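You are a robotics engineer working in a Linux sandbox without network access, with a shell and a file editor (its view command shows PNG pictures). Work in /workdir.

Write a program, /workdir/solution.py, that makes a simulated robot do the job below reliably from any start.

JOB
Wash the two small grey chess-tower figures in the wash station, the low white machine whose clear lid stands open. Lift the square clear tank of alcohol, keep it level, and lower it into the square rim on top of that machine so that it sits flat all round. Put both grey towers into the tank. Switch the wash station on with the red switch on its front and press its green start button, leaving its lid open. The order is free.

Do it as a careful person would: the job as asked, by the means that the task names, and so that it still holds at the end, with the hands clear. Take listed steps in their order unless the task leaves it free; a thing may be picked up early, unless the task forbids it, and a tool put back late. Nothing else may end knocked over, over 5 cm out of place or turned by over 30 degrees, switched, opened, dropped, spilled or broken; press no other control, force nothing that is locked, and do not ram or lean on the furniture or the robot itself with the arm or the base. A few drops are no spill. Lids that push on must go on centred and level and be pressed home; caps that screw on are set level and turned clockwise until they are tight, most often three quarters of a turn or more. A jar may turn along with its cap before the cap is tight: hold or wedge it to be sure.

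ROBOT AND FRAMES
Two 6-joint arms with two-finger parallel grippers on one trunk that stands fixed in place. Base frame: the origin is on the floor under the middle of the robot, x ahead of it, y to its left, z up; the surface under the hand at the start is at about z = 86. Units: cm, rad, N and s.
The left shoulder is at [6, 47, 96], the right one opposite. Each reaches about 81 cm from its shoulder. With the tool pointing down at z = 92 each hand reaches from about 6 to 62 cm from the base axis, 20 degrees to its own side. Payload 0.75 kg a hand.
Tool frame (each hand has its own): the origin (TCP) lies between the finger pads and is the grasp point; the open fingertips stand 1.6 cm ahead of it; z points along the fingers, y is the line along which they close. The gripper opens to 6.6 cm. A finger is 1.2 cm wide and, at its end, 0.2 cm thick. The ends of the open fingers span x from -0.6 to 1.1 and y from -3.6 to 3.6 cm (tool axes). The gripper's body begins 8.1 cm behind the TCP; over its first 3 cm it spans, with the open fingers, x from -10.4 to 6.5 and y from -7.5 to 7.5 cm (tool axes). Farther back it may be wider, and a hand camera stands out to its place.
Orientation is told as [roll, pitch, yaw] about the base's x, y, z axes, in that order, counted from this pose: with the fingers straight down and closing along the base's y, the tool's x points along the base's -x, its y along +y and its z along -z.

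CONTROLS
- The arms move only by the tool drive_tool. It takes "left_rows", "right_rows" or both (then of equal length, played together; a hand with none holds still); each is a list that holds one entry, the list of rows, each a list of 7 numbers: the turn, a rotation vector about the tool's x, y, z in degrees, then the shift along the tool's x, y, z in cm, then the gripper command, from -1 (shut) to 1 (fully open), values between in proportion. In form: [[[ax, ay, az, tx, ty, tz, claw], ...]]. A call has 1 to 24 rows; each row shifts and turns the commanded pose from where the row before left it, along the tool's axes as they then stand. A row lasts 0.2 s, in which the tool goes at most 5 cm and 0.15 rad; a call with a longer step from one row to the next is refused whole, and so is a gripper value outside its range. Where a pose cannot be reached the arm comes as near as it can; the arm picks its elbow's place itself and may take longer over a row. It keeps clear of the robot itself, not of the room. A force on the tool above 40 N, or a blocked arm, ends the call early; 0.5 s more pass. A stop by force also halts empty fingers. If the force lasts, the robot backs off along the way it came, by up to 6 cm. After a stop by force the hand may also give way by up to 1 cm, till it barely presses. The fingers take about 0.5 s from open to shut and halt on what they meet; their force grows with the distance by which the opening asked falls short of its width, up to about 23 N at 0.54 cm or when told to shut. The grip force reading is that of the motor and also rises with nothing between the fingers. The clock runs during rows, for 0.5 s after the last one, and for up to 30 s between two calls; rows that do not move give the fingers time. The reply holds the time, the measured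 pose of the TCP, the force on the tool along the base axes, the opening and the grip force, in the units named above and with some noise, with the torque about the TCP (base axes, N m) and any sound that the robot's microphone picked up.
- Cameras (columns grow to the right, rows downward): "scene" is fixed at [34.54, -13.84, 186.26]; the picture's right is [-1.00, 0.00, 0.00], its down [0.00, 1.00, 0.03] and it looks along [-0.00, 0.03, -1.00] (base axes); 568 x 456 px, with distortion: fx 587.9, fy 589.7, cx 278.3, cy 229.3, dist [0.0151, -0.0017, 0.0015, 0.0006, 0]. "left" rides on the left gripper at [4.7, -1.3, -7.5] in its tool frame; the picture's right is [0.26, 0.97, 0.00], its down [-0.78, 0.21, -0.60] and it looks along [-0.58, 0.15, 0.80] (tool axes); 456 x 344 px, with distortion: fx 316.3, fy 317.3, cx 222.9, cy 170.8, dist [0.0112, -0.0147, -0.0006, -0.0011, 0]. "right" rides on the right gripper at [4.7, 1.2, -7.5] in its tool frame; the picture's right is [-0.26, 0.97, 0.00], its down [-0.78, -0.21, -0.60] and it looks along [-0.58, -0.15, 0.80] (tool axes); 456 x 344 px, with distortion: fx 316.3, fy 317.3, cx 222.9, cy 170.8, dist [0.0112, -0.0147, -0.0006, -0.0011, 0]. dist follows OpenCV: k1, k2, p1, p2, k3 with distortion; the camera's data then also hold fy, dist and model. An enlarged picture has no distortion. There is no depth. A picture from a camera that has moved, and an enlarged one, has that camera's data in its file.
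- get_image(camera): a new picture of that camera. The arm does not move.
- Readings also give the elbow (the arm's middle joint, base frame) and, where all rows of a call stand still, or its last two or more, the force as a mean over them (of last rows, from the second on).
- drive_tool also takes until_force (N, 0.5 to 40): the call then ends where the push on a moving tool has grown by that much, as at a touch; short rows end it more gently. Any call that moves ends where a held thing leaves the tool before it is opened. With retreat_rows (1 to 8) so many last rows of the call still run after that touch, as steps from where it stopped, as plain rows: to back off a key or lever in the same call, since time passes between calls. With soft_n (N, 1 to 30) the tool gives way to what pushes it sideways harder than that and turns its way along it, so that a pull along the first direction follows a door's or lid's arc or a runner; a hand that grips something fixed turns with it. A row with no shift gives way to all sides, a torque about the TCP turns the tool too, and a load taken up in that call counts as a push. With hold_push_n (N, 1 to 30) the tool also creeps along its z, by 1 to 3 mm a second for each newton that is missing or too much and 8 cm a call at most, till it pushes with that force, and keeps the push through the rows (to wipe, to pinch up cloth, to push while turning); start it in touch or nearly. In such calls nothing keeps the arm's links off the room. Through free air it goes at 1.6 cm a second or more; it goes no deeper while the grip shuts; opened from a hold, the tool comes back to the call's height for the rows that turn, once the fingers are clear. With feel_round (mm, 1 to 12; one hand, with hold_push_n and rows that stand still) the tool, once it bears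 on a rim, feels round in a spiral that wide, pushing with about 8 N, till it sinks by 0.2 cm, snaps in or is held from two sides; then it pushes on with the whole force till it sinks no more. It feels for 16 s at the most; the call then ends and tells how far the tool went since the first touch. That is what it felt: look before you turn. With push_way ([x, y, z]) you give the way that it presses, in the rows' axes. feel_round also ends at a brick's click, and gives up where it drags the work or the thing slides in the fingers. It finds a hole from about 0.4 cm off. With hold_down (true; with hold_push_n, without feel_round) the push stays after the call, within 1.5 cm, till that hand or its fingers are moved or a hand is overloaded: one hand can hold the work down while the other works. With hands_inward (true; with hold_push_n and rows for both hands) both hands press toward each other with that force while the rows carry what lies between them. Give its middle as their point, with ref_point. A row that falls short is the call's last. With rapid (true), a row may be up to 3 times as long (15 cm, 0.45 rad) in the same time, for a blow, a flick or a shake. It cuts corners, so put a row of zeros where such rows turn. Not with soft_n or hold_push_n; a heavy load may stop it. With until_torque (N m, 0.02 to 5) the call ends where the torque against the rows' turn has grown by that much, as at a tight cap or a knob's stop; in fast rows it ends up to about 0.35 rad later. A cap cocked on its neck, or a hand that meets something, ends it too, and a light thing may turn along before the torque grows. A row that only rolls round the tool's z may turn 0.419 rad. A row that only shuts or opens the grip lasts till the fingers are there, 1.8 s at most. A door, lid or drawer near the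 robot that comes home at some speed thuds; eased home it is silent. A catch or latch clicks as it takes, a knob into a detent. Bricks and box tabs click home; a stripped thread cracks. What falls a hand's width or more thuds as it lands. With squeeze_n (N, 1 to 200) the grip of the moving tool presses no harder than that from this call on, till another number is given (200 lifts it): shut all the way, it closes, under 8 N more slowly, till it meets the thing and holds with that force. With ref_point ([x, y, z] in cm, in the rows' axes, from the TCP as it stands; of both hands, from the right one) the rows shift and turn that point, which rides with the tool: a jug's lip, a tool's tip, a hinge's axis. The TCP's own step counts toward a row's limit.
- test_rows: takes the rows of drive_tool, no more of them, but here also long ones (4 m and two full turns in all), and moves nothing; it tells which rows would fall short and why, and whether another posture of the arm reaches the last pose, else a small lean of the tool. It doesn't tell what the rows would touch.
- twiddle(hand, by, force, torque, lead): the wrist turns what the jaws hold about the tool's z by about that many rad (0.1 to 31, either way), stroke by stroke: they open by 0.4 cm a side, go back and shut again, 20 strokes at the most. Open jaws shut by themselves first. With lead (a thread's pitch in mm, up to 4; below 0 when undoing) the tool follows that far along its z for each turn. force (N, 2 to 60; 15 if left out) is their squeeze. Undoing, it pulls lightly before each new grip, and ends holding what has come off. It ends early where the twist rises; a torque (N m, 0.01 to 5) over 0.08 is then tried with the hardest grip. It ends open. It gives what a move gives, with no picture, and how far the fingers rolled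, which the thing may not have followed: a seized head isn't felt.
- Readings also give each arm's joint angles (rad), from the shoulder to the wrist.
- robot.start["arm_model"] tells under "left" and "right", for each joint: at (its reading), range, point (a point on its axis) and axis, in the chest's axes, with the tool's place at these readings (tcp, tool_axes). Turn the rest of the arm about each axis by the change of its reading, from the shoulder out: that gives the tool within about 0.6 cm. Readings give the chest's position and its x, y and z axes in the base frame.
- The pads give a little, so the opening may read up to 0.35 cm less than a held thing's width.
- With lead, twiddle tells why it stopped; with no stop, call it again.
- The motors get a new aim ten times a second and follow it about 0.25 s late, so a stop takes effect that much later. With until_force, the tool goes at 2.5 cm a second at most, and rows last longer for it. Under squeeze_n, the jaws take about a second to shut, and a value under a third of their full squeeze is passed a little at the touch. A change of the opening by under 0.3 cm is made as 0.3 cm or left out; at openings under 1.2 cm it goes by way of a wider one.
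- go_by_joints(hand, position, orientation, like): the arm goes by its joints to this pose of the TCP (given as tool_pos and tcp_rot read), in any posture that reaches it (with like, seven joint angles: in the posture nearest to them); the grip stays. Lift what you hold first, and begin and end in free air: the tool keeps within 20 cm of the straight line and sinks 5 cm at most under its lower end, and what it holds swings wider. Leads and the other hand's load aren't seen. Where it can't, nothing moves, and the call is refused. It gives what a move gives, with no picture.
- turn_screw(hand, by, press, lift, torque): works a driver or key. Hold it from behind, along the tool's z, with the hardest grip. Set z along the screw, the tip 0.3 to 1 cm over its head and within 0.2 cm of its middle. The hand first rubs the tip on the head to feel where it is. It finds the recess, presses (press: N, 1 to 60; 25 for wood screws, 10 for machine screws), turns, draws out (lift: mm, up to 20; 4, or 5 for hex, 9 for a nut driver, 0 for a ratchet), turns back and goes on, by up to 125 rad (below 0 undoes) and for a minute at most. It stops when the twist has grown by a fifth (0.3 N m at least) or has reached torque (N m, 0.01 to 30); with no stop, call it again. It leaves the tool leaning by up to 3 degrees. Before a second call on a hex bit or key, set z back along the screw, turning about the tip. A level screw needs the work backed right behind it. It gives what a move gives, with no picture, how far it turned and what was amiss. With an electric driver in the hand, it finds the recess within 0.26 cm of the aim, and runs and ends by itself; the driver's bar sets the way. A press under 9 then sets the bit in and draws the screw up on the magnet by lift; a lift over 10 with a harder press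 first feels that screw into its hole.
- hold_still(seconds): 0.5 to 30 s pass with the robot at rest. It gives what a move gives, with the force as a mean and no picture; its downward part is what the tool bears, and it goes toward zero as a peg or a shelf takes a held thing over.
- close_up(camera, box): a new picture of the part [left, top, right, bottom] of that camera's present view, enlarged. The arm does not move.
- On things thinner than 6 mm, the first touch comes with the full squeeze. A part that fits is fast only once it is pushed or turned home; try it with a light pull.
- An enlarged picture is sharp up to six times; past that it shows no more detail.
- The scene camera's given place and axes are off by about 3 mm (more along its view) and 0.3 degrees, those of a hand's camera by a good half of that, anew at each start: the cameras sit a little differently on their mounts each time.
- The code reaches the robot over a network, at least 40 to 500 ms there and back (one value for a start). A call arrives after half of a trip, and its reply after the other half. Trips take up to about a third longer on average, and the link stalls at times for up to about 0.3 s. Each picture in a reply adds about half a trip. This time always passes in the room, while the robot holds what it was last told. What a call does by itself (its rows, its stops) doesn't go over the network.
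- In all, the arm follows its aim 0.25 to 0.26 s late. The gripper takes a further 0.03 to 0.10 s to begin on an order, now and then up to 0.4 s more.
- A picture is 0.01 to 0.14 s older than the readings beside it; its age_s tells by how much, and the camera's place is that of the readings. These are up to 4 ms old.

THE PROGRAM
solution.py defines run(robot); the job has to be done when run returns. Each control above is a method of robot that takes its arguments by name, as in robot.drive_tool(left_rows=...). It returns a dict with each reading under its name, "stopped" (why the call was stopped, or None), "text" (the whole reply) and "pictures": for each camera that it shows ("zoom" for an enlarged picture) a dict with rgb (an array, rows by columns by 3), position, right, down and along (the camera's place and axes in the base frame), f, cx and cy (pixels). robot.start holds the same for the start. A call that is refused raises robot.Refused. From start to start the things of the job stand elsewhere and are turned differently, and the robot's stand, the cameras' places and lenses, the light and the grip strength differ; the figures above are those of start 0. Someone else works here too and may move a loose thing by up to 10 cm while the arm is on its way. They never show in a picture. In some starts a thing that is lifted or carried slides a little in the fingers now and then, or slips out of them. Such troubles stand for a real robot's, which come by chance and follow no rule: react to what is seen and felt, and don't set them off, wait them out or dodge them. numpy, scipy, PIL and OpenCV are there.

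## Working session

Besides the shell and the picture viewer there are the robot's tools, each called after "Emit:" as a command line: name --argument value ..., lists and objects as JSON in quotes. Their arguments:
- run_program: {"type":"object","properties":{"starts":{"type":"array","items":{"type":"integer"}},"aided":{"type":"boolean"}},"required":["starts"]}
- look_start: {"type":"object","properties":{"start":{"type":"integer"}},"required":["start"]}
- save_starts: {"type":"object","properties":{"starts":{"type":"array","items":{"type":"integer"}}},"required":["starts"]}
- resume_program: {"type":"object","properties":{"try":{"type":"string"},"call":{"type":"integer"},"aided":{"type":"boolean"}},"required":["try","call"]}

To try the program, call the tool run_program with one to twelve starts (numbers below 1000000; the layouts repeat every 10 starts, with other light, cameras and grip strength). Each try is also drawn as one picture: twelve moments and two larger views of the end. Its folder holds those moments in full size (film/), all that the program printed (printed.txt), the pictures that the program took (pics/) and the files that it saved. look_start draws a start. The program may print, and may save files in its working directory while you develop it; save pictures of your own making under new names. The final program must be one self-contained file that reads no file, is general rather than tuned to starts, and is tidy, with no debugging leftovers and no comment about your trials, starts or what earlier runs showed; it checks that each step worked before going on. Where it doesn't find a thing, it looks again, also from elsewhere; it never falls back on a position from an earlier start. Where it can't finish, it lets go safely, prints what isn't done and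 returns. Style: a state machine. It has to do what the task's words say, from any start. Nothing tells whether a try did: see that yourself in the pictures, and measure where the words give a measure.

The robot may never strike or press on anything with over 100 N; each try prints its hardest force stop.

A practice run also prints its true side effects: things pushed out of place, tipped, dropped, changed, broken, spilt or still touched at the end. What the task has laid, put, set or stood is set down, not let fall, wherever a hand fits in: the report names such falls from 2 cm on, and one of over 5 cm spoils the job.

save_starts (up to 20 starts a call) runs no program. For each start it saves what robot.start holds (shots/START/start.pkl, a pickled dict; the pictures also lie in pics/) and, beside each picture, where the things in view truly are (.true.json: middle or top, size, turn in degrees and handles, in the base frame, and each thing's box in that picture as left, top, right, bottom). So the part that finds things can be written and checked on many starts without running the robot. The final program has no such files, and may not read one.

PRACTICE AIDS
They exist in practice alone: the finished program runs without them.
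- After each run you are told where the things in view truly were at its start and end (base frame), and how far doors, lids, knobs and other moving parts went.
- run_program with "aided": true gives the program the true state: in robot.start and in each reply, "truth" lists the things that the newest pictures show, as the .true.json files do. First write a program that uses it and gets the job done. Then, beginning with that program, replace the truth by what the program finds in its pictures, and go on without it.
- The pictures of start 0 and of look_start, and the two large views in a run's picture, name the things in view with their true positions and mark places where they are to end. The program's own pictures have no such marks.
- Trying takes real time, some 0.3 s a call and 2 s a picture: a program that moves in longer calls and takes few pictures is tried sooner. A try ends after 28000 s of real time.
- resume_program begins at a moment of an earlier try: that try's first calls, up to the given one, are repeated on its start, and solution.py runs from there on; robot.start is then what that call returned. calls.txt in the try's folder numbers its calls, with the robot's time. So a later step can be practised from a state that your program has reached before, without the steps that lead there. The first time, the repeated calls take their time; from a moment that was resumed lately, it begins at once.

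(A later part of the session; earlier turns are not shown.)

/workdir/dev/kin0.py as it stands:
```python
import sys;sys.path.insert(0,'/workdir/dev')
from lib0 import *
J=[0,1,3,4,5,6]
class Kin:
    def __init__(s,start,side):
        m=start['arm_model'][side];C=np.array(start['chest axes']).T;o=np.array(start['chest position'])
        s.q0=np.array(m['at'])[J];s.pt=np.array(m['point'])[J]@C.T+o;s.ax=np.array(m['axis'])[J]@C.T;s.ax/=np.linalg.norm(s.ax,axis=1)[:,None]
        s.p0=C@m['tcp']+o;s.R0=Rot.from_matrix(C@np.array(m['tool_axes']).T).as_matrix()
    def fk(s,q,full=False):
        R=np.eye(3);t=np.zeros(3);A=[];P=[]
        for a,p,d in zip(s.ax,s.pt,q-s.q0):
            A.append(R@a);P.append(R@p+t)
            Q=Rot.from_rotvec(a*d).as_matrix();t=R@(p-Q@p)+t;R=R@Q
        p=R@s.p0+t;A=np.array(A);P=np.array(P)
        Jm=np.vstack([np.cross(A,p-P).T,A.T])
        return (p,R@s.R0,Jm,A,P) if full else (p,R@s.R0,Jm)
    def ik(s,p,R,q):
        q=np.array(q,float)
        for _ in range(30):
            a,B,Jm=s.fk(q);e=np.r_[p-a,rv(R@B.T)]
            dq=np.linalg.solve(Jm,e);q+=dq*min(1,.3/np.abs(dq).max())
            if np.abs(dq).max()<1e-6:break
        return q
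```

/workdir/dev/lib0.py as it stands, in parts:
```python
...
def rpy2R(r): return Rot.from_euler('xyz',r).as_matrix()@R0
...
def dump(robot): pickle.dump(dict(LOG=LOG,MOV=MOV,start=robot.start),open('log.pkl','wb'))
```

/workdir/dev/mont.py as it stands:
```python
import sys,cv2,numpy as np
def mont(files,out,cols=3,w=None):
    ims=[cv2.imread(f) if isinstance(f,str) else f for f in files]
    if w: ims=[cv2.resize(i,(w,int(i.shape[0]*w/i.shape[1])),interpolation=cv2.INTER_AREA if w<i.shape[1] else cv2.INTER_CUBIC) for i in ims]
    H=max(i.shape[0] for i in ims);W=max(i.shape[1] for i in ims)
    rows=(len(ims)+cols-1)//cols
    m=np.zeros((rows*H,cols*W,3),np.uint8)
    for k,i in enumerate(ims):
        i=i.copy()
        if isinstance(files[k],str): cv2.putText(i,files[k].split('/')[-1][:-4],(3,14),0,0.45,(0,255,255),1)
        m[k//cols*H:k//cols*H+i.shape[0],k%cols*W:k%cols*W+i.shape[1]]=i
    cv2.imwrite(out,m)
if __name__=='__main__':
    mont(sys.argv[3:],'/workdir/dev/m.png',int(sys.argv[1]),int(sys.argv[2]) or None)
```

```bash
cd /workdir/dev && cat > a3.py <<'EOF'
from kin0 import *
from scipy.optimize import least_squares
from PIL import Image,ImageDraw
np.set_printoptions(precision=2,suppress=True,linewidth=200)
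img=Image.new('RGB',(1800,900),'white');dr=ImageDraw.Draw(img)
for ri,(run,side) in enumerate([('004_start0','right'),('004_start4','right'),('004_start7','right')]):
    D=pickle.load(open(f'/workdir/runs/{run}/log.pkl','rb'));K=Kin(D['start'],side)
    M=[m for m in D['MOV'] if m['side']==side]
    if ri==0:
        for i,m in enumerate(D['MOV']):
            ex=[l for l in m['r']['text'].split('\n') if not l.startswith(('t:','left_','right_','chest','right joints','left joints'))]
            if ex or m['r']['stopped']:print(i,ex,m['r']['stopped'])
    M=M[2:45]
    Q=np.array([K.ik(np.array(m['r'][side+'_tool_pos']),rpy2R(m['r'][side+'_tcp_rot']),np.array(m['r'][side+'_joint angles'])[J]) for m in M])
    tau=np.array([(K.fk(q)[2]*np.array([.01]*3+[1]*3)[:,None]).T@np.r_[m['r'][side+'_contact_force'],m['r'][side+'_ft_torque']] for m,q in zip(M,Q)])
    def E(x):
        W=Rot.from_rotvec(x[3:]).as_matrix();o=np.array([36,-8,112.])
        return np.array([K.ik(W@(m['cp']-o)+o+x[:3],W@m['cR'],q)-q for m,q in zip(M,Q)])
    def f(x):
        e=E(x);k=(e*tau).sum(0)/(tau*tau).sum(0);return (e-k*tau).ravel()
    x=least_squares(f,np.array([-.3,-1.6,.3,.03,-.02,-.01]),loss='soft_l1',f_scale=.003).x;e=E(x);k=(e*tau).sum(0)/(tau*tau).sum(0)
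    print(run,x,'kp',1/k,'res',1000*(e-k*tau).std(0))
    dq=np.diff(Q,axis=0)
    for j in range(6):
        ox,oy=j*300+150,ri*300+150
        dr.line([ox-140,oy,ox+140,oy],'gray');dr.line([ox,oy-140,ox,oy+140],'gray')
        for k in(-3,-2,-1,1,2,3):dr.line([ox-140,oy-k*40,ox+140,oy-k*40],'#ddd')
        for d,ee,m in zip(dq,e[1:],M[1:]):
            x=ox+np.clip(d[j]*2000,-140,140);y=oy-np.clip(ee[j]*4000,-148,148)
            dr.ellipse([x-2,y-2,x+2,y+2],fill='red' if m['tail'] else 'blue')
img.save('/workdir/dev/m.png')
EOF
python3 a3.py
```

```text
0 ['right hand out of reach, approached as far as the arm can: row 6 (row 6: joint 5 at its end (1 is at the shoulder); short by 0.5 cm and 0.0 rad)'] None
1 ['right hand out of reach, approached as far as the arm can: row 1 (row 1: joint 5 at its end (1 is at the shoulder); short by 0.8 cm and 0.017 rad)'] None
53 ['left hand out of reach, approached as far as the arm can: row 4 (row 4: the arm is stretched; short by 0.5 cm and 0.0 rad)'] None
54 ['left hand out of reach, approached as far as the arm can: row 1 (row 1: the arm is stretched; short by 2.3 cm and 0.07 rad)'] None
56 ['left hand out of reach, approached as far as the arm can: row 2 (row 2: the arm is stretched; short by 0.5 cm and 0.035 rad)'] None
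64 ['left hand out of reach, approached as far as the arm can: row 3 (row 3: the arm is stretched; short by 0.6 cm and 0.017 rad)'] None
65 ['left hand out of reach, approached as far as the arm can: row 1 (row 1: the arm is stretched; short by 0.8 cm and 0.017 rad)'] None
004_start0 [-0.44 -1.87  0.73  0.04 -0.02 -0.01] kp [-5024.63   332.82  -635.7  -1370.01   852.41   -12.29] res [ 4.   16.66 10.27  4.93  6.67  4.02]
004_start4 [-0.38 -1.79  0.85  0.04 -0.03 -0.01] kp [-540.18  340.02 -541.65  460.34  702.17  -13.11] res [ 4.38 16.67  5.55  5.27  5.02  3.94]
004_start7 [-0.33 -1.76  0.69  0.04 -0.02 -0.01] kp [-554.94  311.92 -553.54 -604.56  944.01  -17.66] res [ 5.56 15.93  8.83  4.88  5.91  5.66]
```

View /workdir/dev/m.png

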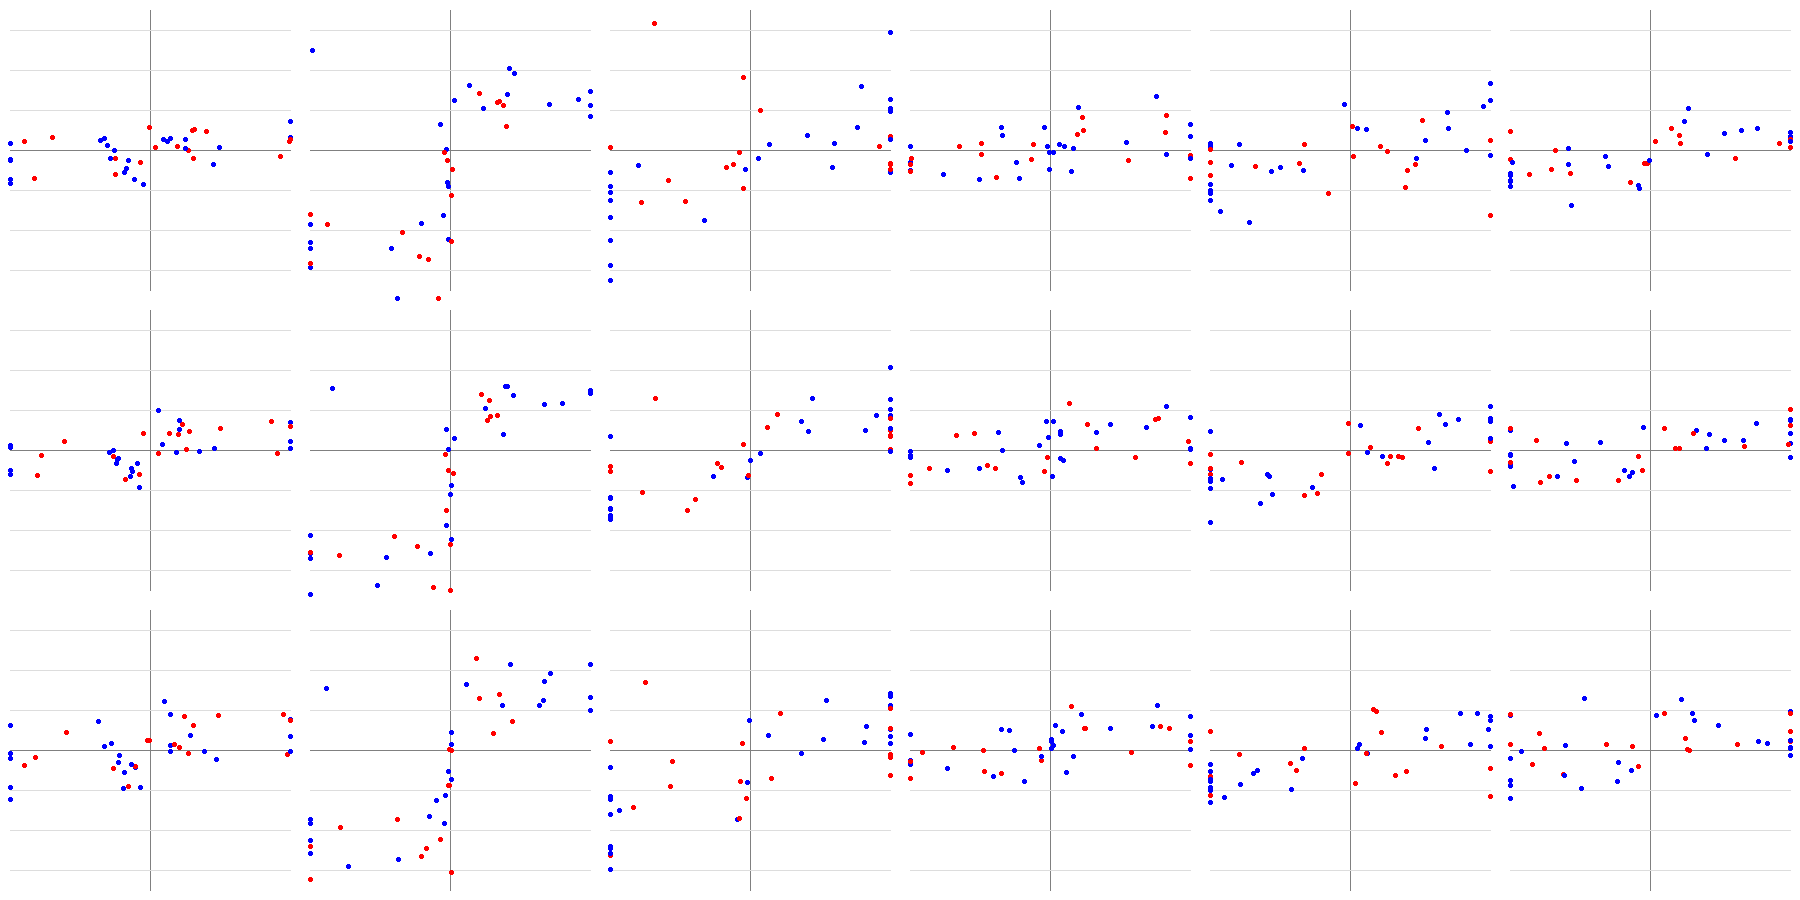

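```bash
cd /workdir
python3 dev/mont.py 3 600 $(ls runs/004_start4/pics/*left.png | sed -n '2p;4p;6p;8p;10p') $(ls runs/004_start7/pics/*right.png | sed -n '8p')
```

```text
(no output)
```

View /workdir/dev/m.png

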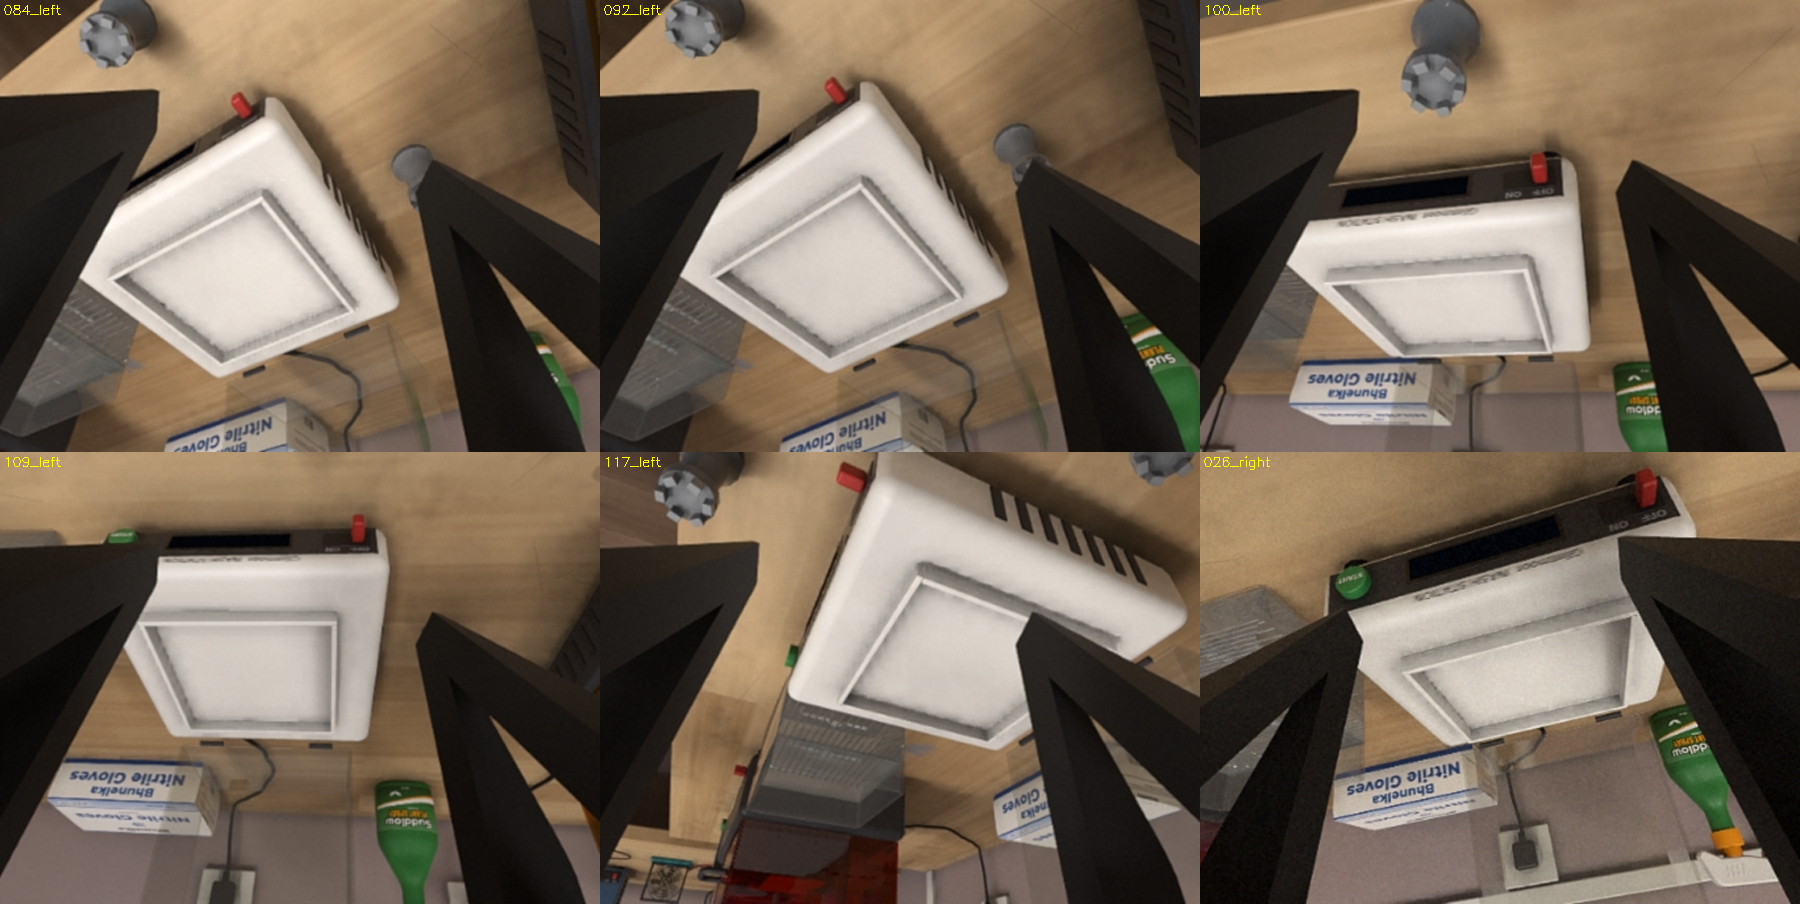

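```bash
cd /workdir/dev && cat > a4.py <<'EOF'
from kin0 import *
from mont import mont
ims=[]
for i in range(20):
    s=pickle.load(open(f'/workdir/shots/{i}/start.pkl','rb'))
    o=[]
    for side in('right','left'):
        p=s['pictures'][side];R=rpy2R(s[side+'_tcp_rot'])
        o+=[R.T@(p['position']-s[side+'_tool_pos']),R.T@p['along'],R.T@p['right'],round(p['f']),p['rgb'].shape[:2]]
    print(i,*o[:5],o[5],o[6],o[8],s['right_finger_gap'])
    ims.append(s['pictures']['right']['rgb'][:,:,::-1].copy())
mont(ims,'m.png',5,360)
EOF
python3 a4.py
```

```text
0 [ 4.77  1.3  -7.58] [-0.58 -0.15  0.8 ] [-0.26  0.97 -0.  ] 316 (344, 456) [ 4.85 -1.33 -7.48] [-0.58  0.15  0.8 ] 316 6.61
1 [ 4.62  1.27 -7.58] [-0.58 -0.15  0.8 ] [-0.26  0.97 -0.  ] 316 (344, 456) [ 4.76 -1.03 -7.54] [-0.58  0.15  0.8 ] 316 6.6
2 [ 4.71  1.16 -7.55] [-0.58 -0.15  0.8 ] [-0.25  0.97 -0.  ] 316 (344, 456) [ 4.56 -1.25 -7.52] [-0.58  0.15  0.8 ] 316 6.6
3 [ 4.62  1.29 -7.54] [-0.58 -0.15  0.8 ] [-0.26  0.97  0.  ] 316 (344, 456) [ 4.81 -1.07 -7.53] [-0.58  0.15  0.8 ] 316 6.59
4 [ 4.74  1.34 -7.6 ] [-0.58 -0.15  0.8 ] [-0.26  0.97 -0.  ] 316 (344, 456) [ 4.9  -1.31 -7.53] [-0.58  0.15  0.8 ] 316 6.6
5 [ 4.66  1.16 -7.59] [-0.58 -0.15  0.8 ] [-0.26  0.97  0.  ] 316 (344, 456) [ 4.57 -1.14 -7.5 ] [-0.58  0.15  0.8 ] 316 6.6
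6 [ 4.79  1.23 -7.57] [-0.58 -0.15  0.8 ] [-0.26  0.97 -0.  ] 316 (344, 456) [ 4.65 -1.39 -7.54] [-0.58  0.15  0.8 ] 316 6.6
7 [ 4.71  1.29 -7.6 ] [-0.58 -0.15  0.8 ] [-0.25  0.97 -0.  ] 316 (344, 456) [ 4.86 -1.26 -7.52] [-0.58  0.15  0.8 ] 316 6.59
8 [ 4.82  1.3  -7.58] [-0.58 -0.15  0.8 ] [-0.25  0.97  0.  ] 316 (344, 456) [ 4.85 -1.43 -7.5 ] [-0.58  0.15  0.8 ] 316 6.6
9 [ 4.79  1.24 -7.58] [-0.58 -0.15  0.8 ] [-0.26  0.97 -0.  ] 316 (344, 456) [ 4.69 -1.41 -7.5 ] [-0.58  0.15  0.8 ] 316 6.59
10 [ 4.66  1.34 -7.55] [-0.58 -0.15  0.8 ] [-0.26  0.97  0.  ] 316 (344, 456) [ 4.87 -1.1  -7.52] [-0.58  0.15  0.8 ] 316 6.59
11 [ 4.73  1.34 -7.56] [-0.58 -0.15  0.8 ] [-0.26  0.97 -0.  ] 316 (344, 456) [ 4.88 -1.23 -7.52] [-0.57  0.15  0.8 ] 316 6.59
12 [ 4.65  1.3  -7.57] [-0.58 -0.15  0.8 ] [-0.26  0.97 -0.  ] 316 (344, 456) [ 4.76 -1.12 -7.51] [-0.58  0.15  0.8 ] 316 6.59
13 [ 4.74  1.31 -7.56] [-0.58 -0.15  0.8 ] [-0.26  0.97 -0.  ] 316 (344, 456) [ 4.84 -1.26 -7.51] [-0.58  0.15  0.8 ] 316 6.6
14 [ 4.74  1.18 -7.58] [-0.58 -0.15  0.8 ] [-0.26  0.97  0.  ] 316 (344, 456) [ 4.56 -1.24 -7.49] [-0.58  0.15  0.8 ] 316 6.6
15 [ 4.75  1.35 -7.55] [-0.58 -0.15  0.8 ] [-0.26  0.97 -0.  ] 316 (344, 456) [ 4.87 -1.37 -7.48] [-0.58  0.15  0.8 ] 316 6.59
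16 [ 4.76  1.21 -7.56] [-0.58 -0.15  0.8 ] [-0.26  0.97 -0.  ] 316 (344, 456) [ 4.58 -1.37 -7.52] [-0.58  0.15  0.8 ] 316 6.6
17 [ 4.76  1.31 -7.57] [-0.58 -0.15  0.8 ] [-0.26  0.97  0.  ] 316 (344, 456) [ 4.86 -1.3  -7.5 ] [-0.58  0.15  0.8 ] 316 6.61
18 [ 4.63  1.33 -7.53] [-0.58 -0.15  0.8 ] [-0.26  0.97  0.  ] 316 (344, 456) [ 4.85 -1.08 -7.5 ] [-0.58  0.15  0.8 ] 316 6.6
19 [ 4.68  1.3  -7.56] [-0.58 -0.15  0.8 ] [-0.26  0.97 -0.  ] 316 (344, 456) [ 4.79 -1.11 -7.49] [-0.58  0.15  0.8 ] 316 6.6
```

View /workdir/dev/m.png

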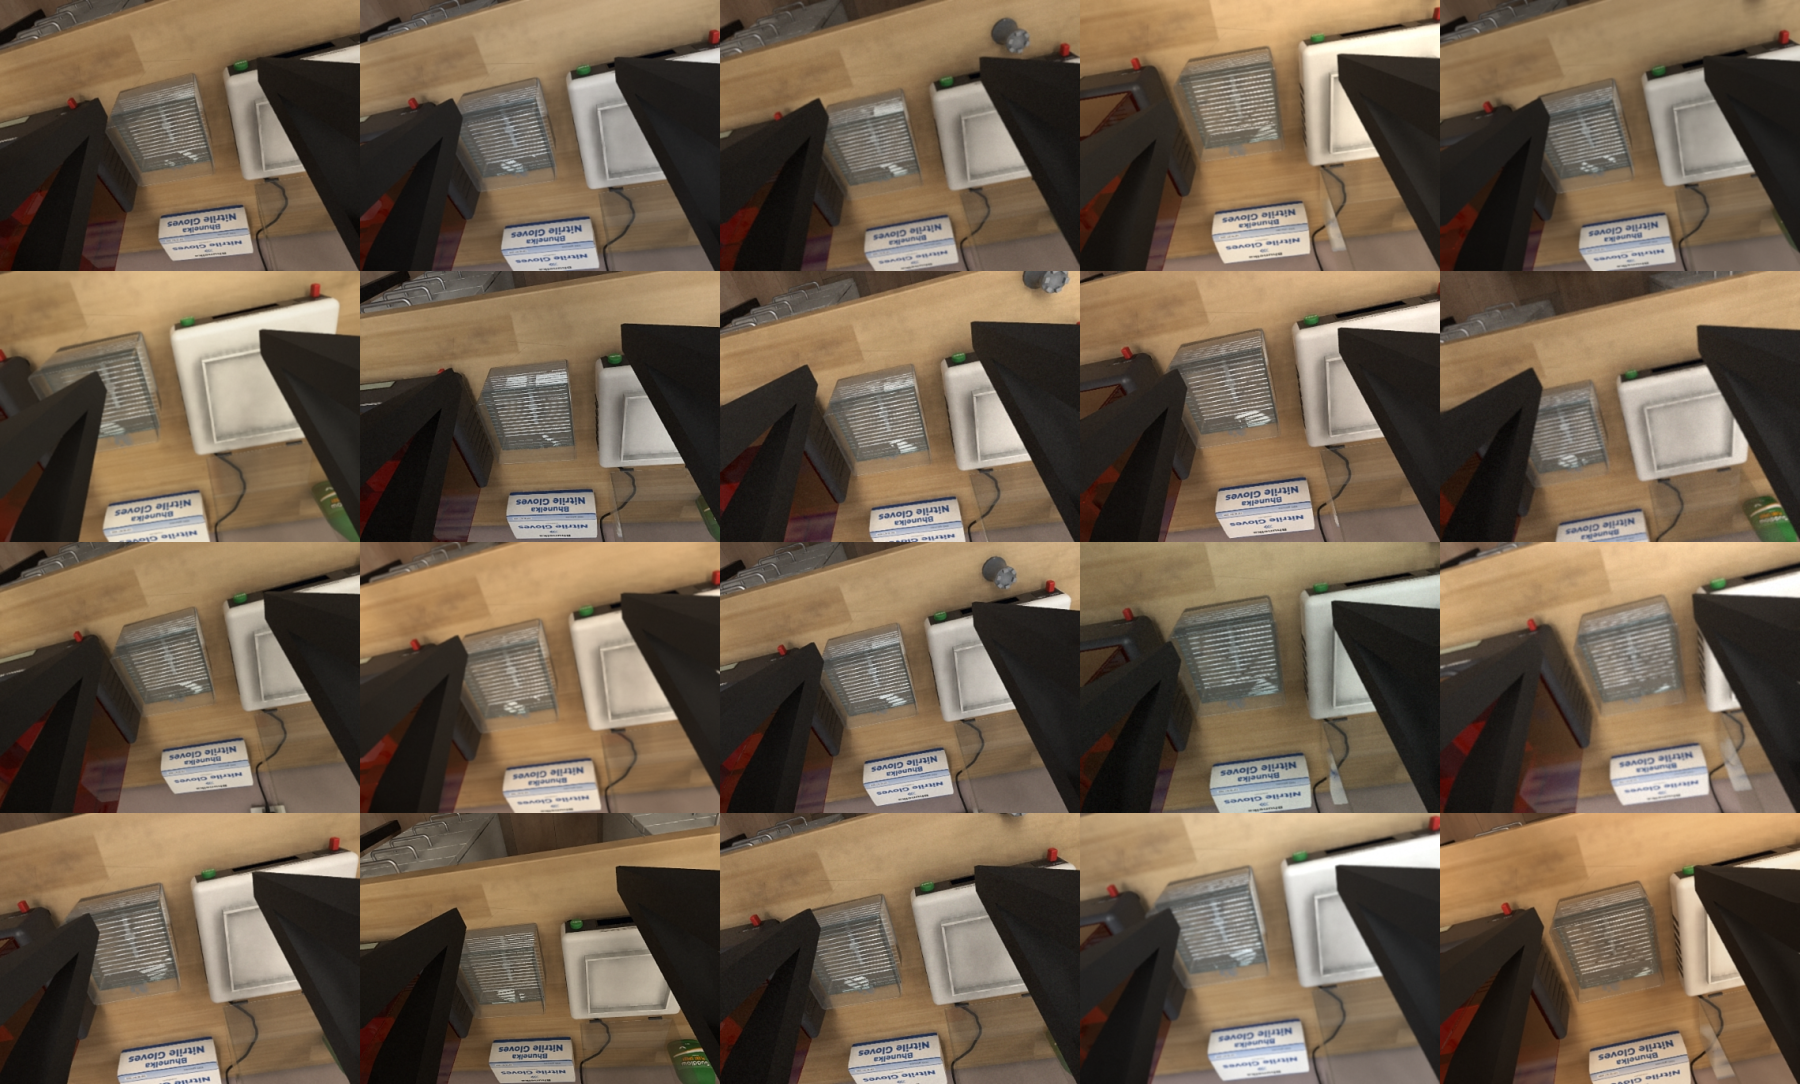

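```bash
cd /workdir/dev && cat > p_head.py <<'EOF'
import cv2
import numpy as np
from scipy.optimize import least_squares
from scipy.spatial.transform import Rotation

X, Y, Z = np.eye(3)
EOF
cat > p_geom.py <<'EOF'


# ---------------------------------------------------------------- geometry

def unit(v):
    return v / np.linalg.norm(v, axis=-1, keepdims=True)


def turn(rotvec):
    return Rotation.from_rotvec(rotvec).as_matrix()


def about(axis, degrees):
    return turn(np.radians(degrees) * axis)


def rotvec_of(matrix):
    return Rotation.from_matrix(matrix).as_rotvec()


class Pose:
    """A rigid frame: origin p (cm) and axes R (columns)."""

    def __init__(self, p=(0, 0, 0), R=None):
        self.p = np.array(p, float)
        self.R = np.eye(3) if R is None else np.array(R, float)

    def __matmul__(self, other):
        return Pose(self.R @ other.p + self.p, self.R @ other.R)

    def __call__(self, points):
        return np.asarray(points, float) @ self.R.T + self.p

    def inv(self):
        return Pose(-self.R.T @ self.p, self.R.T)

    def shifted(self, by):
        return Pose(self.p + by, self.R)

    def nudged(self, x, pivot=None):
        """Turned by x[3:] about pivot (default: the origin) and shifted by x[:3], in the parent's axes."""
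        pivot = self.p if pivot is None else pivot
        W = turn(x[3:])
        return Pose(W @ (self.p - pivot) + pivot + x[:3], W @ self.R)

    def minus(self, other):
        return np.r_[self.p - other.p, rotvec_of(self.R @ other.R.T)]

    @property
    def yaw(self):
        return np.degrees(np.arctan2(self.R[1, 0], self.R[0, 0]))

    @property
    def tilt(self):
        return np.degrees(np.arccos(np.clip(self.R[2, 2], -1, 1)))


class View:
    """A picture with its camera."""

    def __init__(self, picture):
        self.rgb = np.asarray(picture["rgb"], np.float32)
        axes = np.array([picture["right"], picture["down"], picture["along"]]).T
        self.pose = Pose(picture["position"], Rotation.from_matrix(axes).as_matrix())
        self.f = np.array([picture["f"], picture.get("fy", picture["f"])])
        self.c = np.array([picture["cx"], picture["cy"]])
        self.dist = np.array(picture.get("dist", np.zeros(5)), float)
        self.size = np.array(self.rgb.shape[1::-1])
        self.free = np.ones(self.rgb.shape[:2], np.uint8)

    def distort(self, n):
        k1, k2, p1, p2, _ = self.dist
        x, y = n[..., 0], n[..., 1]
        r = np.minimum(x * x + y * y, 1.5)
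        g = 1 + k1 * r + k2 * r * r
        return np.stack([x * g + 2 * p1 * x * y + p2 * (r + 2 * x * x),
                         y * g + p1 * (r + 2 * y * y) + 2 * p2 * x * y], -1)

    def pixels(self, local):
        """Pixels of points given in the camera's own axes."""
        n = np.clip(local[..., :2] / np.maximum(local[..., 2:], 0.3), -20, 20)
        return self.distort(n) * self.f + self.c

    def project(self, points):
        return self.pixels(self.pose.inv()(points))

    def rays(self, pixels):
        n = (np.asarray(pixels, float) - self.c) / self.f
        n = 2 * n - self.distort(n)
        return unit(np.concatenate([n, np.ones_like(n[..., :1])], -1)) @ self.pose.R.T

    def on_plane(self, pixels, z):
        d = self.rays(pixels)
        return self.pose.p + d * (z - self.pose.p[2]) / d[..., 2:]

    def sample(self, image, pixels, outside=0):
        flat = np.asarray(pixels, np.float32).reshape(-1, 1, 2)
        columns = 1024
        padded = np.resize(flat, (-(-len(flat) // columns) * columns, 1, 2)).reshape(-1, columns, 2)
        values = cv2.remap(image, padded, None, cv2.INTER_LINEAR, borderValue=outside)
        return values.reshape(-1, *image.shape[2:])[:len(flat)].reshape(pixels.shape[:-1] + image.shape[2:])

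    def sees(self, pixels):
        return self.sample(self.free, pixels) > 0

    def hide(self, points, margin=0):
        """Marks the outline of these points (base frame) as hidden."""
        hull = cv2.convexHull(np.int32(self.project(points)))
        cv2.fillConvexPoly(self.free, hull, 0)
        if margin:
            cv2.polylines(self.free, [hull], True, 0, 2 * margin)
EOF
cat > p_edge.py <<'EOF'


# ---------------------------------------------------------------- fitting edge models to pictures

class Edges:
    """Points on a model's straight edges, each with its edge's direction and the side that is brighter."""

    def __init__(self):
        self.points, self.along, self.bright, self.line, self.names = [], [], [], [], []

    def add(self, name, a, b, bright, count=24):
        a, b = np.asarray(a, float), np.asarray(b, float)
        self.points += list(np.linspace(a, b, count))
        self.along += [unit(b - a)] * count
        self.bright += [unit(np.asarray(bright, float))] * count
        self.line += [len(self.names)] * count
        self.names.append(name)

    def seen(self, view, pose):
        """Pixels and unit normals (toward the bright side) of the points, for the model at pose."""
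        points = pose(self.points)
        pixels = view.project(points)
        t = unit(view.project(points + 0.05 * np.array(self.along) @ pose.R.T) - pixels + 1e-9)
        normals = np.stack([-t[:, 1], t[:, 0]], -1)
        side = view.project(points + 0.05 * np.array(self.bright) @ pose.R.T) - pixels
        return pixels, normals * np.where((side * normals).sum(1) < 0, -1, 1)[:, None]


def log_image(channel, blur):
    return cv2.GaussianBlur(np.log(channel + 12), (0, 0), blur)


def search_pose(view, channel, edges, pose, spread, pivot, spans, cap=0.35):
    """Coarse fit: a shrinking random search for the pose with the most contrast across the edges."""
    rng = np.random.default_rng(0)
    pixels, normals = edges.seen(view, pose)
    arm = pose(edges.points) - pivot
    to_camera = view.pose.inv()
    mean, cov = np.zeros(6), np.diag(spread ** 2)
    for span in spans:
        image = log_image(channel, span / 2)
        for _ in range(2):
            x = rng.multivariate_normal(mean, cov, 500)
            moved = np.einsum("kij,nj->kni", turn(x[:, 3:]), arm) + pivot + x[:, None, :3]
            pixels = view.pixels(to_camera(moved))
            a, b = pixels + span * normals, pixels - span * normals
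            step = np.clip(view.sample(image, a) - view.sample(image, b), -cap, cap) / cap
            step = np.where(view.sees(a) & view.sees(b), step, 0.3)
            score = step.mean(1) - 0.004 * ((x / spread) ** 2).sum(1)
            best = x[np.argsort(-score)[:30]]
            mean, cov = best.mean(0), 1.5 * np.cov(best.T) + 0.1 * cov
    return pose.nudged(mean, pivot)


def edge_offsets(view, image, edges, pose, reach):
    """For each edge point: how far along its normal the picture's edge lies, and how clear that is."""
    pixels, normals = edges.seen(view, pose)
    steps = np.arange(-reach - 0.5, reach + 0.51, 0.25)
    probes = pixels[:, None] + normals[:, None] * steps[:, None]
    t = np.stack([normals[:, 1], -normals[:, 0]], -1)[:, None]
    profile = np.mean([view.sample(image, probes + k * t) for k in (-3, -1.5, 0, 1.5, 3)], 0)
    slope = profile[:, 4:] - profile[:, :-4]
    steps = steps[2:-2]
    k = np.argmax(slope * (1 - 0.4 * (steps / reach) ** 2), 1)
    rows = np.arange(len(k))
    inner = (k > 0) & (k < len(steps) - 1)
    k = np.clip(k, 1, len(steps) - 2)
    near = np.clip(k[:, None] + np.arange(-4, 5), 0, len(steps) - 1)
    mass = np.maximum(slope[rows[:, None], near] - 0.6 * slope[rows, k][:, None], 0) + 1e-9
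    offset = (mass * steps[near]).sum(1) / mass.sum(1)
    visible = view.sees(probes[:, 0]) & view.sees(probes[:, -1])
    return pixels + normals * offset[:, None], normals, np.where(visible & inner, slope[rows, k], 0), visible


def refine_pose(view, channel, model, pose, spread, pivot, reaches, clear=0.02, prior=None):
    """Fine fit: least squares on the edges found near the model's. Gives the pose and the share of edge found."""
    image = log_image(channel, 0.7)
    prior = pose if prior is None else prior
    for reach in reaches:
        edges = model(pose.inv()(view.pose.p))
        found, normals, strength, visible = edge_offsets(view, image, edges, pose, reach)
        weight = np.clip(strength / clear - 0.3, 0, 1)

        def misses(x):
            return ((view.project(prior.nudged(x, pivot)(edges.points)) - found) * normals).sum(1)

        x = np.r_[pose.p - prior.nudged(np.r_[0, 0, 0, pose.minus(prior)[3:]], pivot).p, pose.minus(prior)[3:]]
        for _ in range(4):
            miss = misses(x)
            slopes = np.stack([(misses(x + 1e-4 * e) - miss) / 1e-4 for e in np.eye(6)], 1)
            w = weight / (1 + (miss / (0.3 * reach)) ** 2) ** 2 / 4
            x = x - np.linalg.solve(slopes.T * w @ slopes + np.diag(spread ** -2.0),
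                                    slopes.T @ (w * miss) + x / spread ** 2)
        pose = prior.nudged(x, pivot)
    miss = misses(x)
    hit = (weight > 0.5) & (np.abs(miss) < 1.0)
    return Fit(pose, edges, hit, visible, miss)


class Fit:
    def __init__(self, pose, edges, hit, visible, miss):
        self.pose, self.edges, self.hit, self.visible, self.miss = pose, edges, hit, visible, miss
        self.share = hit.sum() / max(visible.sum(), 1)
        self.lines = {name: hit[np.array(edges.line) == k].mean() for k, name in enumerate(edges.names)}
EOF
cat > p_station.py <<'EOF'


# ---------------------------------------------------------------- the wash station
# Its frame: origin in the middle of the seat, x from front to back, z up.

BODY_HALF, BODY_ROUND, BODY_HEIGHT = 10.5, 1.0, 6.0
RIM_OUT, RIM_IN, RIM_HEIGHT = 7.03, 6.68, 1.2
PANEL_TOP = -1.5
SIDES = {"back": X, "left": Y, "front": -X, "right": -Y}


def station_outline(eye):
    """The white body's outline as seen from eye."""
    edges = Edges()
    for name, out in SIDES.items():
        along = np.cross(Z, out) * (BODY_HALF - 1.6)
        if eye @ out < BODY_HALF:
            axis = out * (BODY_HALF - BODY_ROUND) - Z * BODY_ROUND
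            u, v = (eye - axis) @ out, (eye - axis) @ Z
            angle = np.arctan2(v, u) - np.arccos(BODY_ROUND / np.hypot(u, v))
            normal = out * np.cos(angle) + Z * np.sin(angle)
            middle = axis + BODY_ROUND * normal
            edges.add("body " + name, middle - along, middle + along, -normal)
        elif name == "front":
            middle = out * (BODY_HALF + 0.1) + Z * PANEL_TOP
            edges.add("panel", middle - along, middle + along, Z)
    return edges


def station_edges(eye):
    edges = station_outline(eye)
    for name, out in SIDES.items():
        along = np.cross(Z, out) * (RIM_IN - 0.5)
        for kind, half, bright in (("outer ", RIM_OUT, -out), ("inner ", RIM_IN, out)):
            middle = out * half + Z * RIM_HEIGHT
            edges.add(kind + name, middle - along, middle + along, bright)
    return edges
EOF
cat > dv.py <<'EOF'
import sys,pickle,json,glob,time
sys.path.insert(0,'/workdir/dev')
from mont import mont
def load(*parts):
    for p in parts: exec(compile(open(f'/workdir/dev/p_{p}.py').read(),p,'exec'),globals())
load('head','geom','edge','station')
np.set_printoptions(precision=2,suppress=True,linewidth=200)
R0=np.diag([-1.,1.,-1.])
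def tool_of(r,side): return Pose(r[side+'_tool_pos'],Rotation.from_euler('xyz',r[side+'_tcp_rot']).as_matrix()@R0)
def show(view,fits,s=1.5,txt=''):
    im=cv2.resize(np.uint8(view.rgb[:,:,::-1]*np.where(view.free,1,.6)[...,None]),None,fx=s,fy=s,interpolation=cv2.INTER_CUBIC)
    for f in fits:
        px=view.project(f.pose(f.edges.points))
        for u,h,v in zip(px,f.hit,f.visible):
            if v:cv2.circle(im,tuple(np.int32(((u+.5)*s-.5)*16)),16,(0,200,0) if h else (0,0,255),-1,cv2.LINE_AA,4)
    cv2.putText(im,txt,(3,im.shape[0]-6),0,.5,(0,255,255),1)
    return im
def openmask(v,side):
    for poly in ([(0,165),(122,114),(145,145),(100,344),(0,344)],[(318,64),(456,70),(456,344),(450,344),(318,106)]):
        P=np.array(poly)
        if side=='left':P=np.stack([446-P[:,0],P[:,1]],1);P[P[:,0]==446,0]=456
        cv2.fillPoly(v.free,[np.int32(P)],0)
EOF
cat > a5.py <<'EOF'
from dv import *
out=[];ims=[]
for run in ['004_start0','004_start4','004_start7']:
    D=pickle.load(open(f'/workdir/runs/{run}/log.pkl','rb'))
    for k,l in enumerate(D['LOG']):
        side=l['side'];v=View(l['r']['pictures'][side]);openmask(v,side)
        S=Pose([51,-8,92]);t0=time.time()
        sp=np.r_[[.8]*3,np.radians([3.5]*3)];piv=tool_of(l['last'],side).p
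        ch=v.rgb[...,2]
        P=search_pose(v,ch,station_outline(S.inv()(v.pose.p)),S,sp,piv,[20,12,7,4,2.5])
        f=refine_pose(v,v.rgb[...,1:].mean(2),station_edges,P,sp*2,piv,[6,4,3,2,2],prior=S)
        C=S@f.pose.inv();T=tool_of(l['last'],side);e=(C@T).minus(T)
        if run=='004_start4':
            print(k,side,'%.2f'%f.share,f.visible.sum(),e[:3],np.degrees(e[3:]),'tool',np.degrees(T.R.T@e[3:]),'%.1f'%(time.time()-t0))
            if k%2:ims.append(show(v,[f],1,str(k)))
        out.append(dict(run=run,k=k,side=side,view=v,fit=(f.pose.p,f.pose.R),share=f.share,T=(T.p,T.R),e=e,q=l['last'][side+'_joint angles'],last=l['last']))
        del out[-1]['view']
pickle.dump(out,open('fits.pkl','wb'))
mont(ims,'m.png',4)
EOF
python3 a5.py
```

```text
0 right 0.97 258 [0.32 0.31 0.14] [ 0.1  -0.67  0.17] tool [-0.1  -0.67 -0.17] 0.1
1 right 0.96 240 [0.27 0.23 0.11] [ 0.06 -0.7   0.2 ] tool [-0.04 -0.7  -0.2 ] 0.1
2 right 0.85 182 [ 0.07 -0.01 -0.  ] [ 0.16 -1.38  0.42] tool [-0.17 -1.37 -0.44] 0.1
3 right 0.87 195 [0.11 0.04 0.09] [ 0.21 -1.04  0.37] tool [-0.25 -1.02 -0.4 ] 0.1
4 right 0.82 210 [0.19 0.17 0.35] [ 0.19 -0.39  0.51] tool [-0.32 -0.38 -0.44] 0.1
5 right 0.84 222 [0.26 0.14 0.32] [ 0.24 -0.41  0.49] tool [-0.37 -0.38 -0.43] 0.1
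6 right 0.60 258 [-0.22  0.09  0.15] [ 0.37 -0.65  1.05] tool [-0.82 -0.59 -0.8 ] 0.1
7 right 0.58 254 [-0.3   0.05  0.08] [ 0.49 -0.73  1.04] tool [-0.94 -0.67 -0.73] 0.1
8 right 0.47 247 [0.28 1.3  0.01] [-1.22 -1.21 -0.39] tool [ 1.68 -0.46  0.3 ] 0.1
9 right 0.82 228 [ 0.44 -0.12  0.03] [ 0.69 -0.71  0.66] tool [-0.26 -0.96 -0.66] 0.1
10 right 0.74 223 [0.37 0.11 0.03] [ 0.22 -1.39  0.08] tool [ 1.3  -0.24 -0.48] 0.1
11 right 0.74 219 [0.26 0.09 0.04] [ 0.17 -1.54 -0.09] tool [ 1.49 -0.19 -0.42] 0.1
12 right 0.74 161 [0.32 0.12 0.1 ] [ 0.16 -1.39  0.05] tool [ 1.31 -0.18 -0.46] 0.1
13 right 0.73 169 [0.22 0.16 0.05] [ 0.18 -1.56 -0.32] tool [ 1.58 -0.21 -0.17] 0.1
14 right 0.80 191 [ 0.24  0.35 -0.67] [ 0.79 -2.15 -0.08] tool [ 2.07 -0.81 -0.55] 0.1
15 right 0.80 195 [ 0.2   0.36 -0.71] [ 0.81 -2.2  -0.11] tool [ 2.15 -0.76 -0.54] 0.1
16 right 0.75 183 [ 0.46  0.27 -0.04] [-0.44 -1.47  0.24] tool [ 1.34  0.43 -0.66] 0.1
17 right 0.71 194 [0.14 1.1  0.73] [-2.59 -1.95 -0.41] tool [ 2.08  2.5  -0.23] 0.1
18 left 0.98 249 [ 0.47 -0.5  -0.05] [ 1.02 -2.82 -1.47] tool [-2.71 -1.29  1.47] 0.1
19 left 0.62 251 [-1.01 -0.82 -0.12] [ 1.63 -4.3  -0.28] tool [-4.28 -1.69  0.27] 0.1
20 left 0.59 251 [-1.05 -0.84 -0.11] [ 1.61 -4.31 -0.23] tool [-4.28 -1.71  0.22] 0.1
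21 left 0.97 258 [ 0.4  -0.54 -0.11] [ 0.88 -2.79 -1.09] tool [-2.68 -1.12  1.15] 0.1
22 left 0.75 280 [ 0.19 -0.57  0.51] [ 1.14 -3.02 -2.75] tool [-1.57 -2.24  3.25] 0.1
23 left 0.77 252 [ 0.47 -0.5   0.38] [ 0.89 -2.99 -2.9 ] tool [-1.35 -2.31  3.32] 0.1
24 left 0.85 266 [ 0.34 -0.56  0.39] [ 1.1  -2.52 -0.98] tool [-1.56 -2.04  1.38] 0.1
25 left 0.90 274 [ 0.36 -0.6   0.37] [ 1.21 -2.96 -1.59] tool [-1.75 -2.32  2.08] 0.1
26 left 0.84 183 [ 0.35 -0.55 -0.27] [ 1.45 -3.69 -2.03] tool [-3.11  0.7   3.11] 0.1
27 left 0.62 203 [ 0.52  0.46 -0.68] [-0.24 -3.57 -2.52] tool [-2.46 -1.1   3.45] 0.1
```

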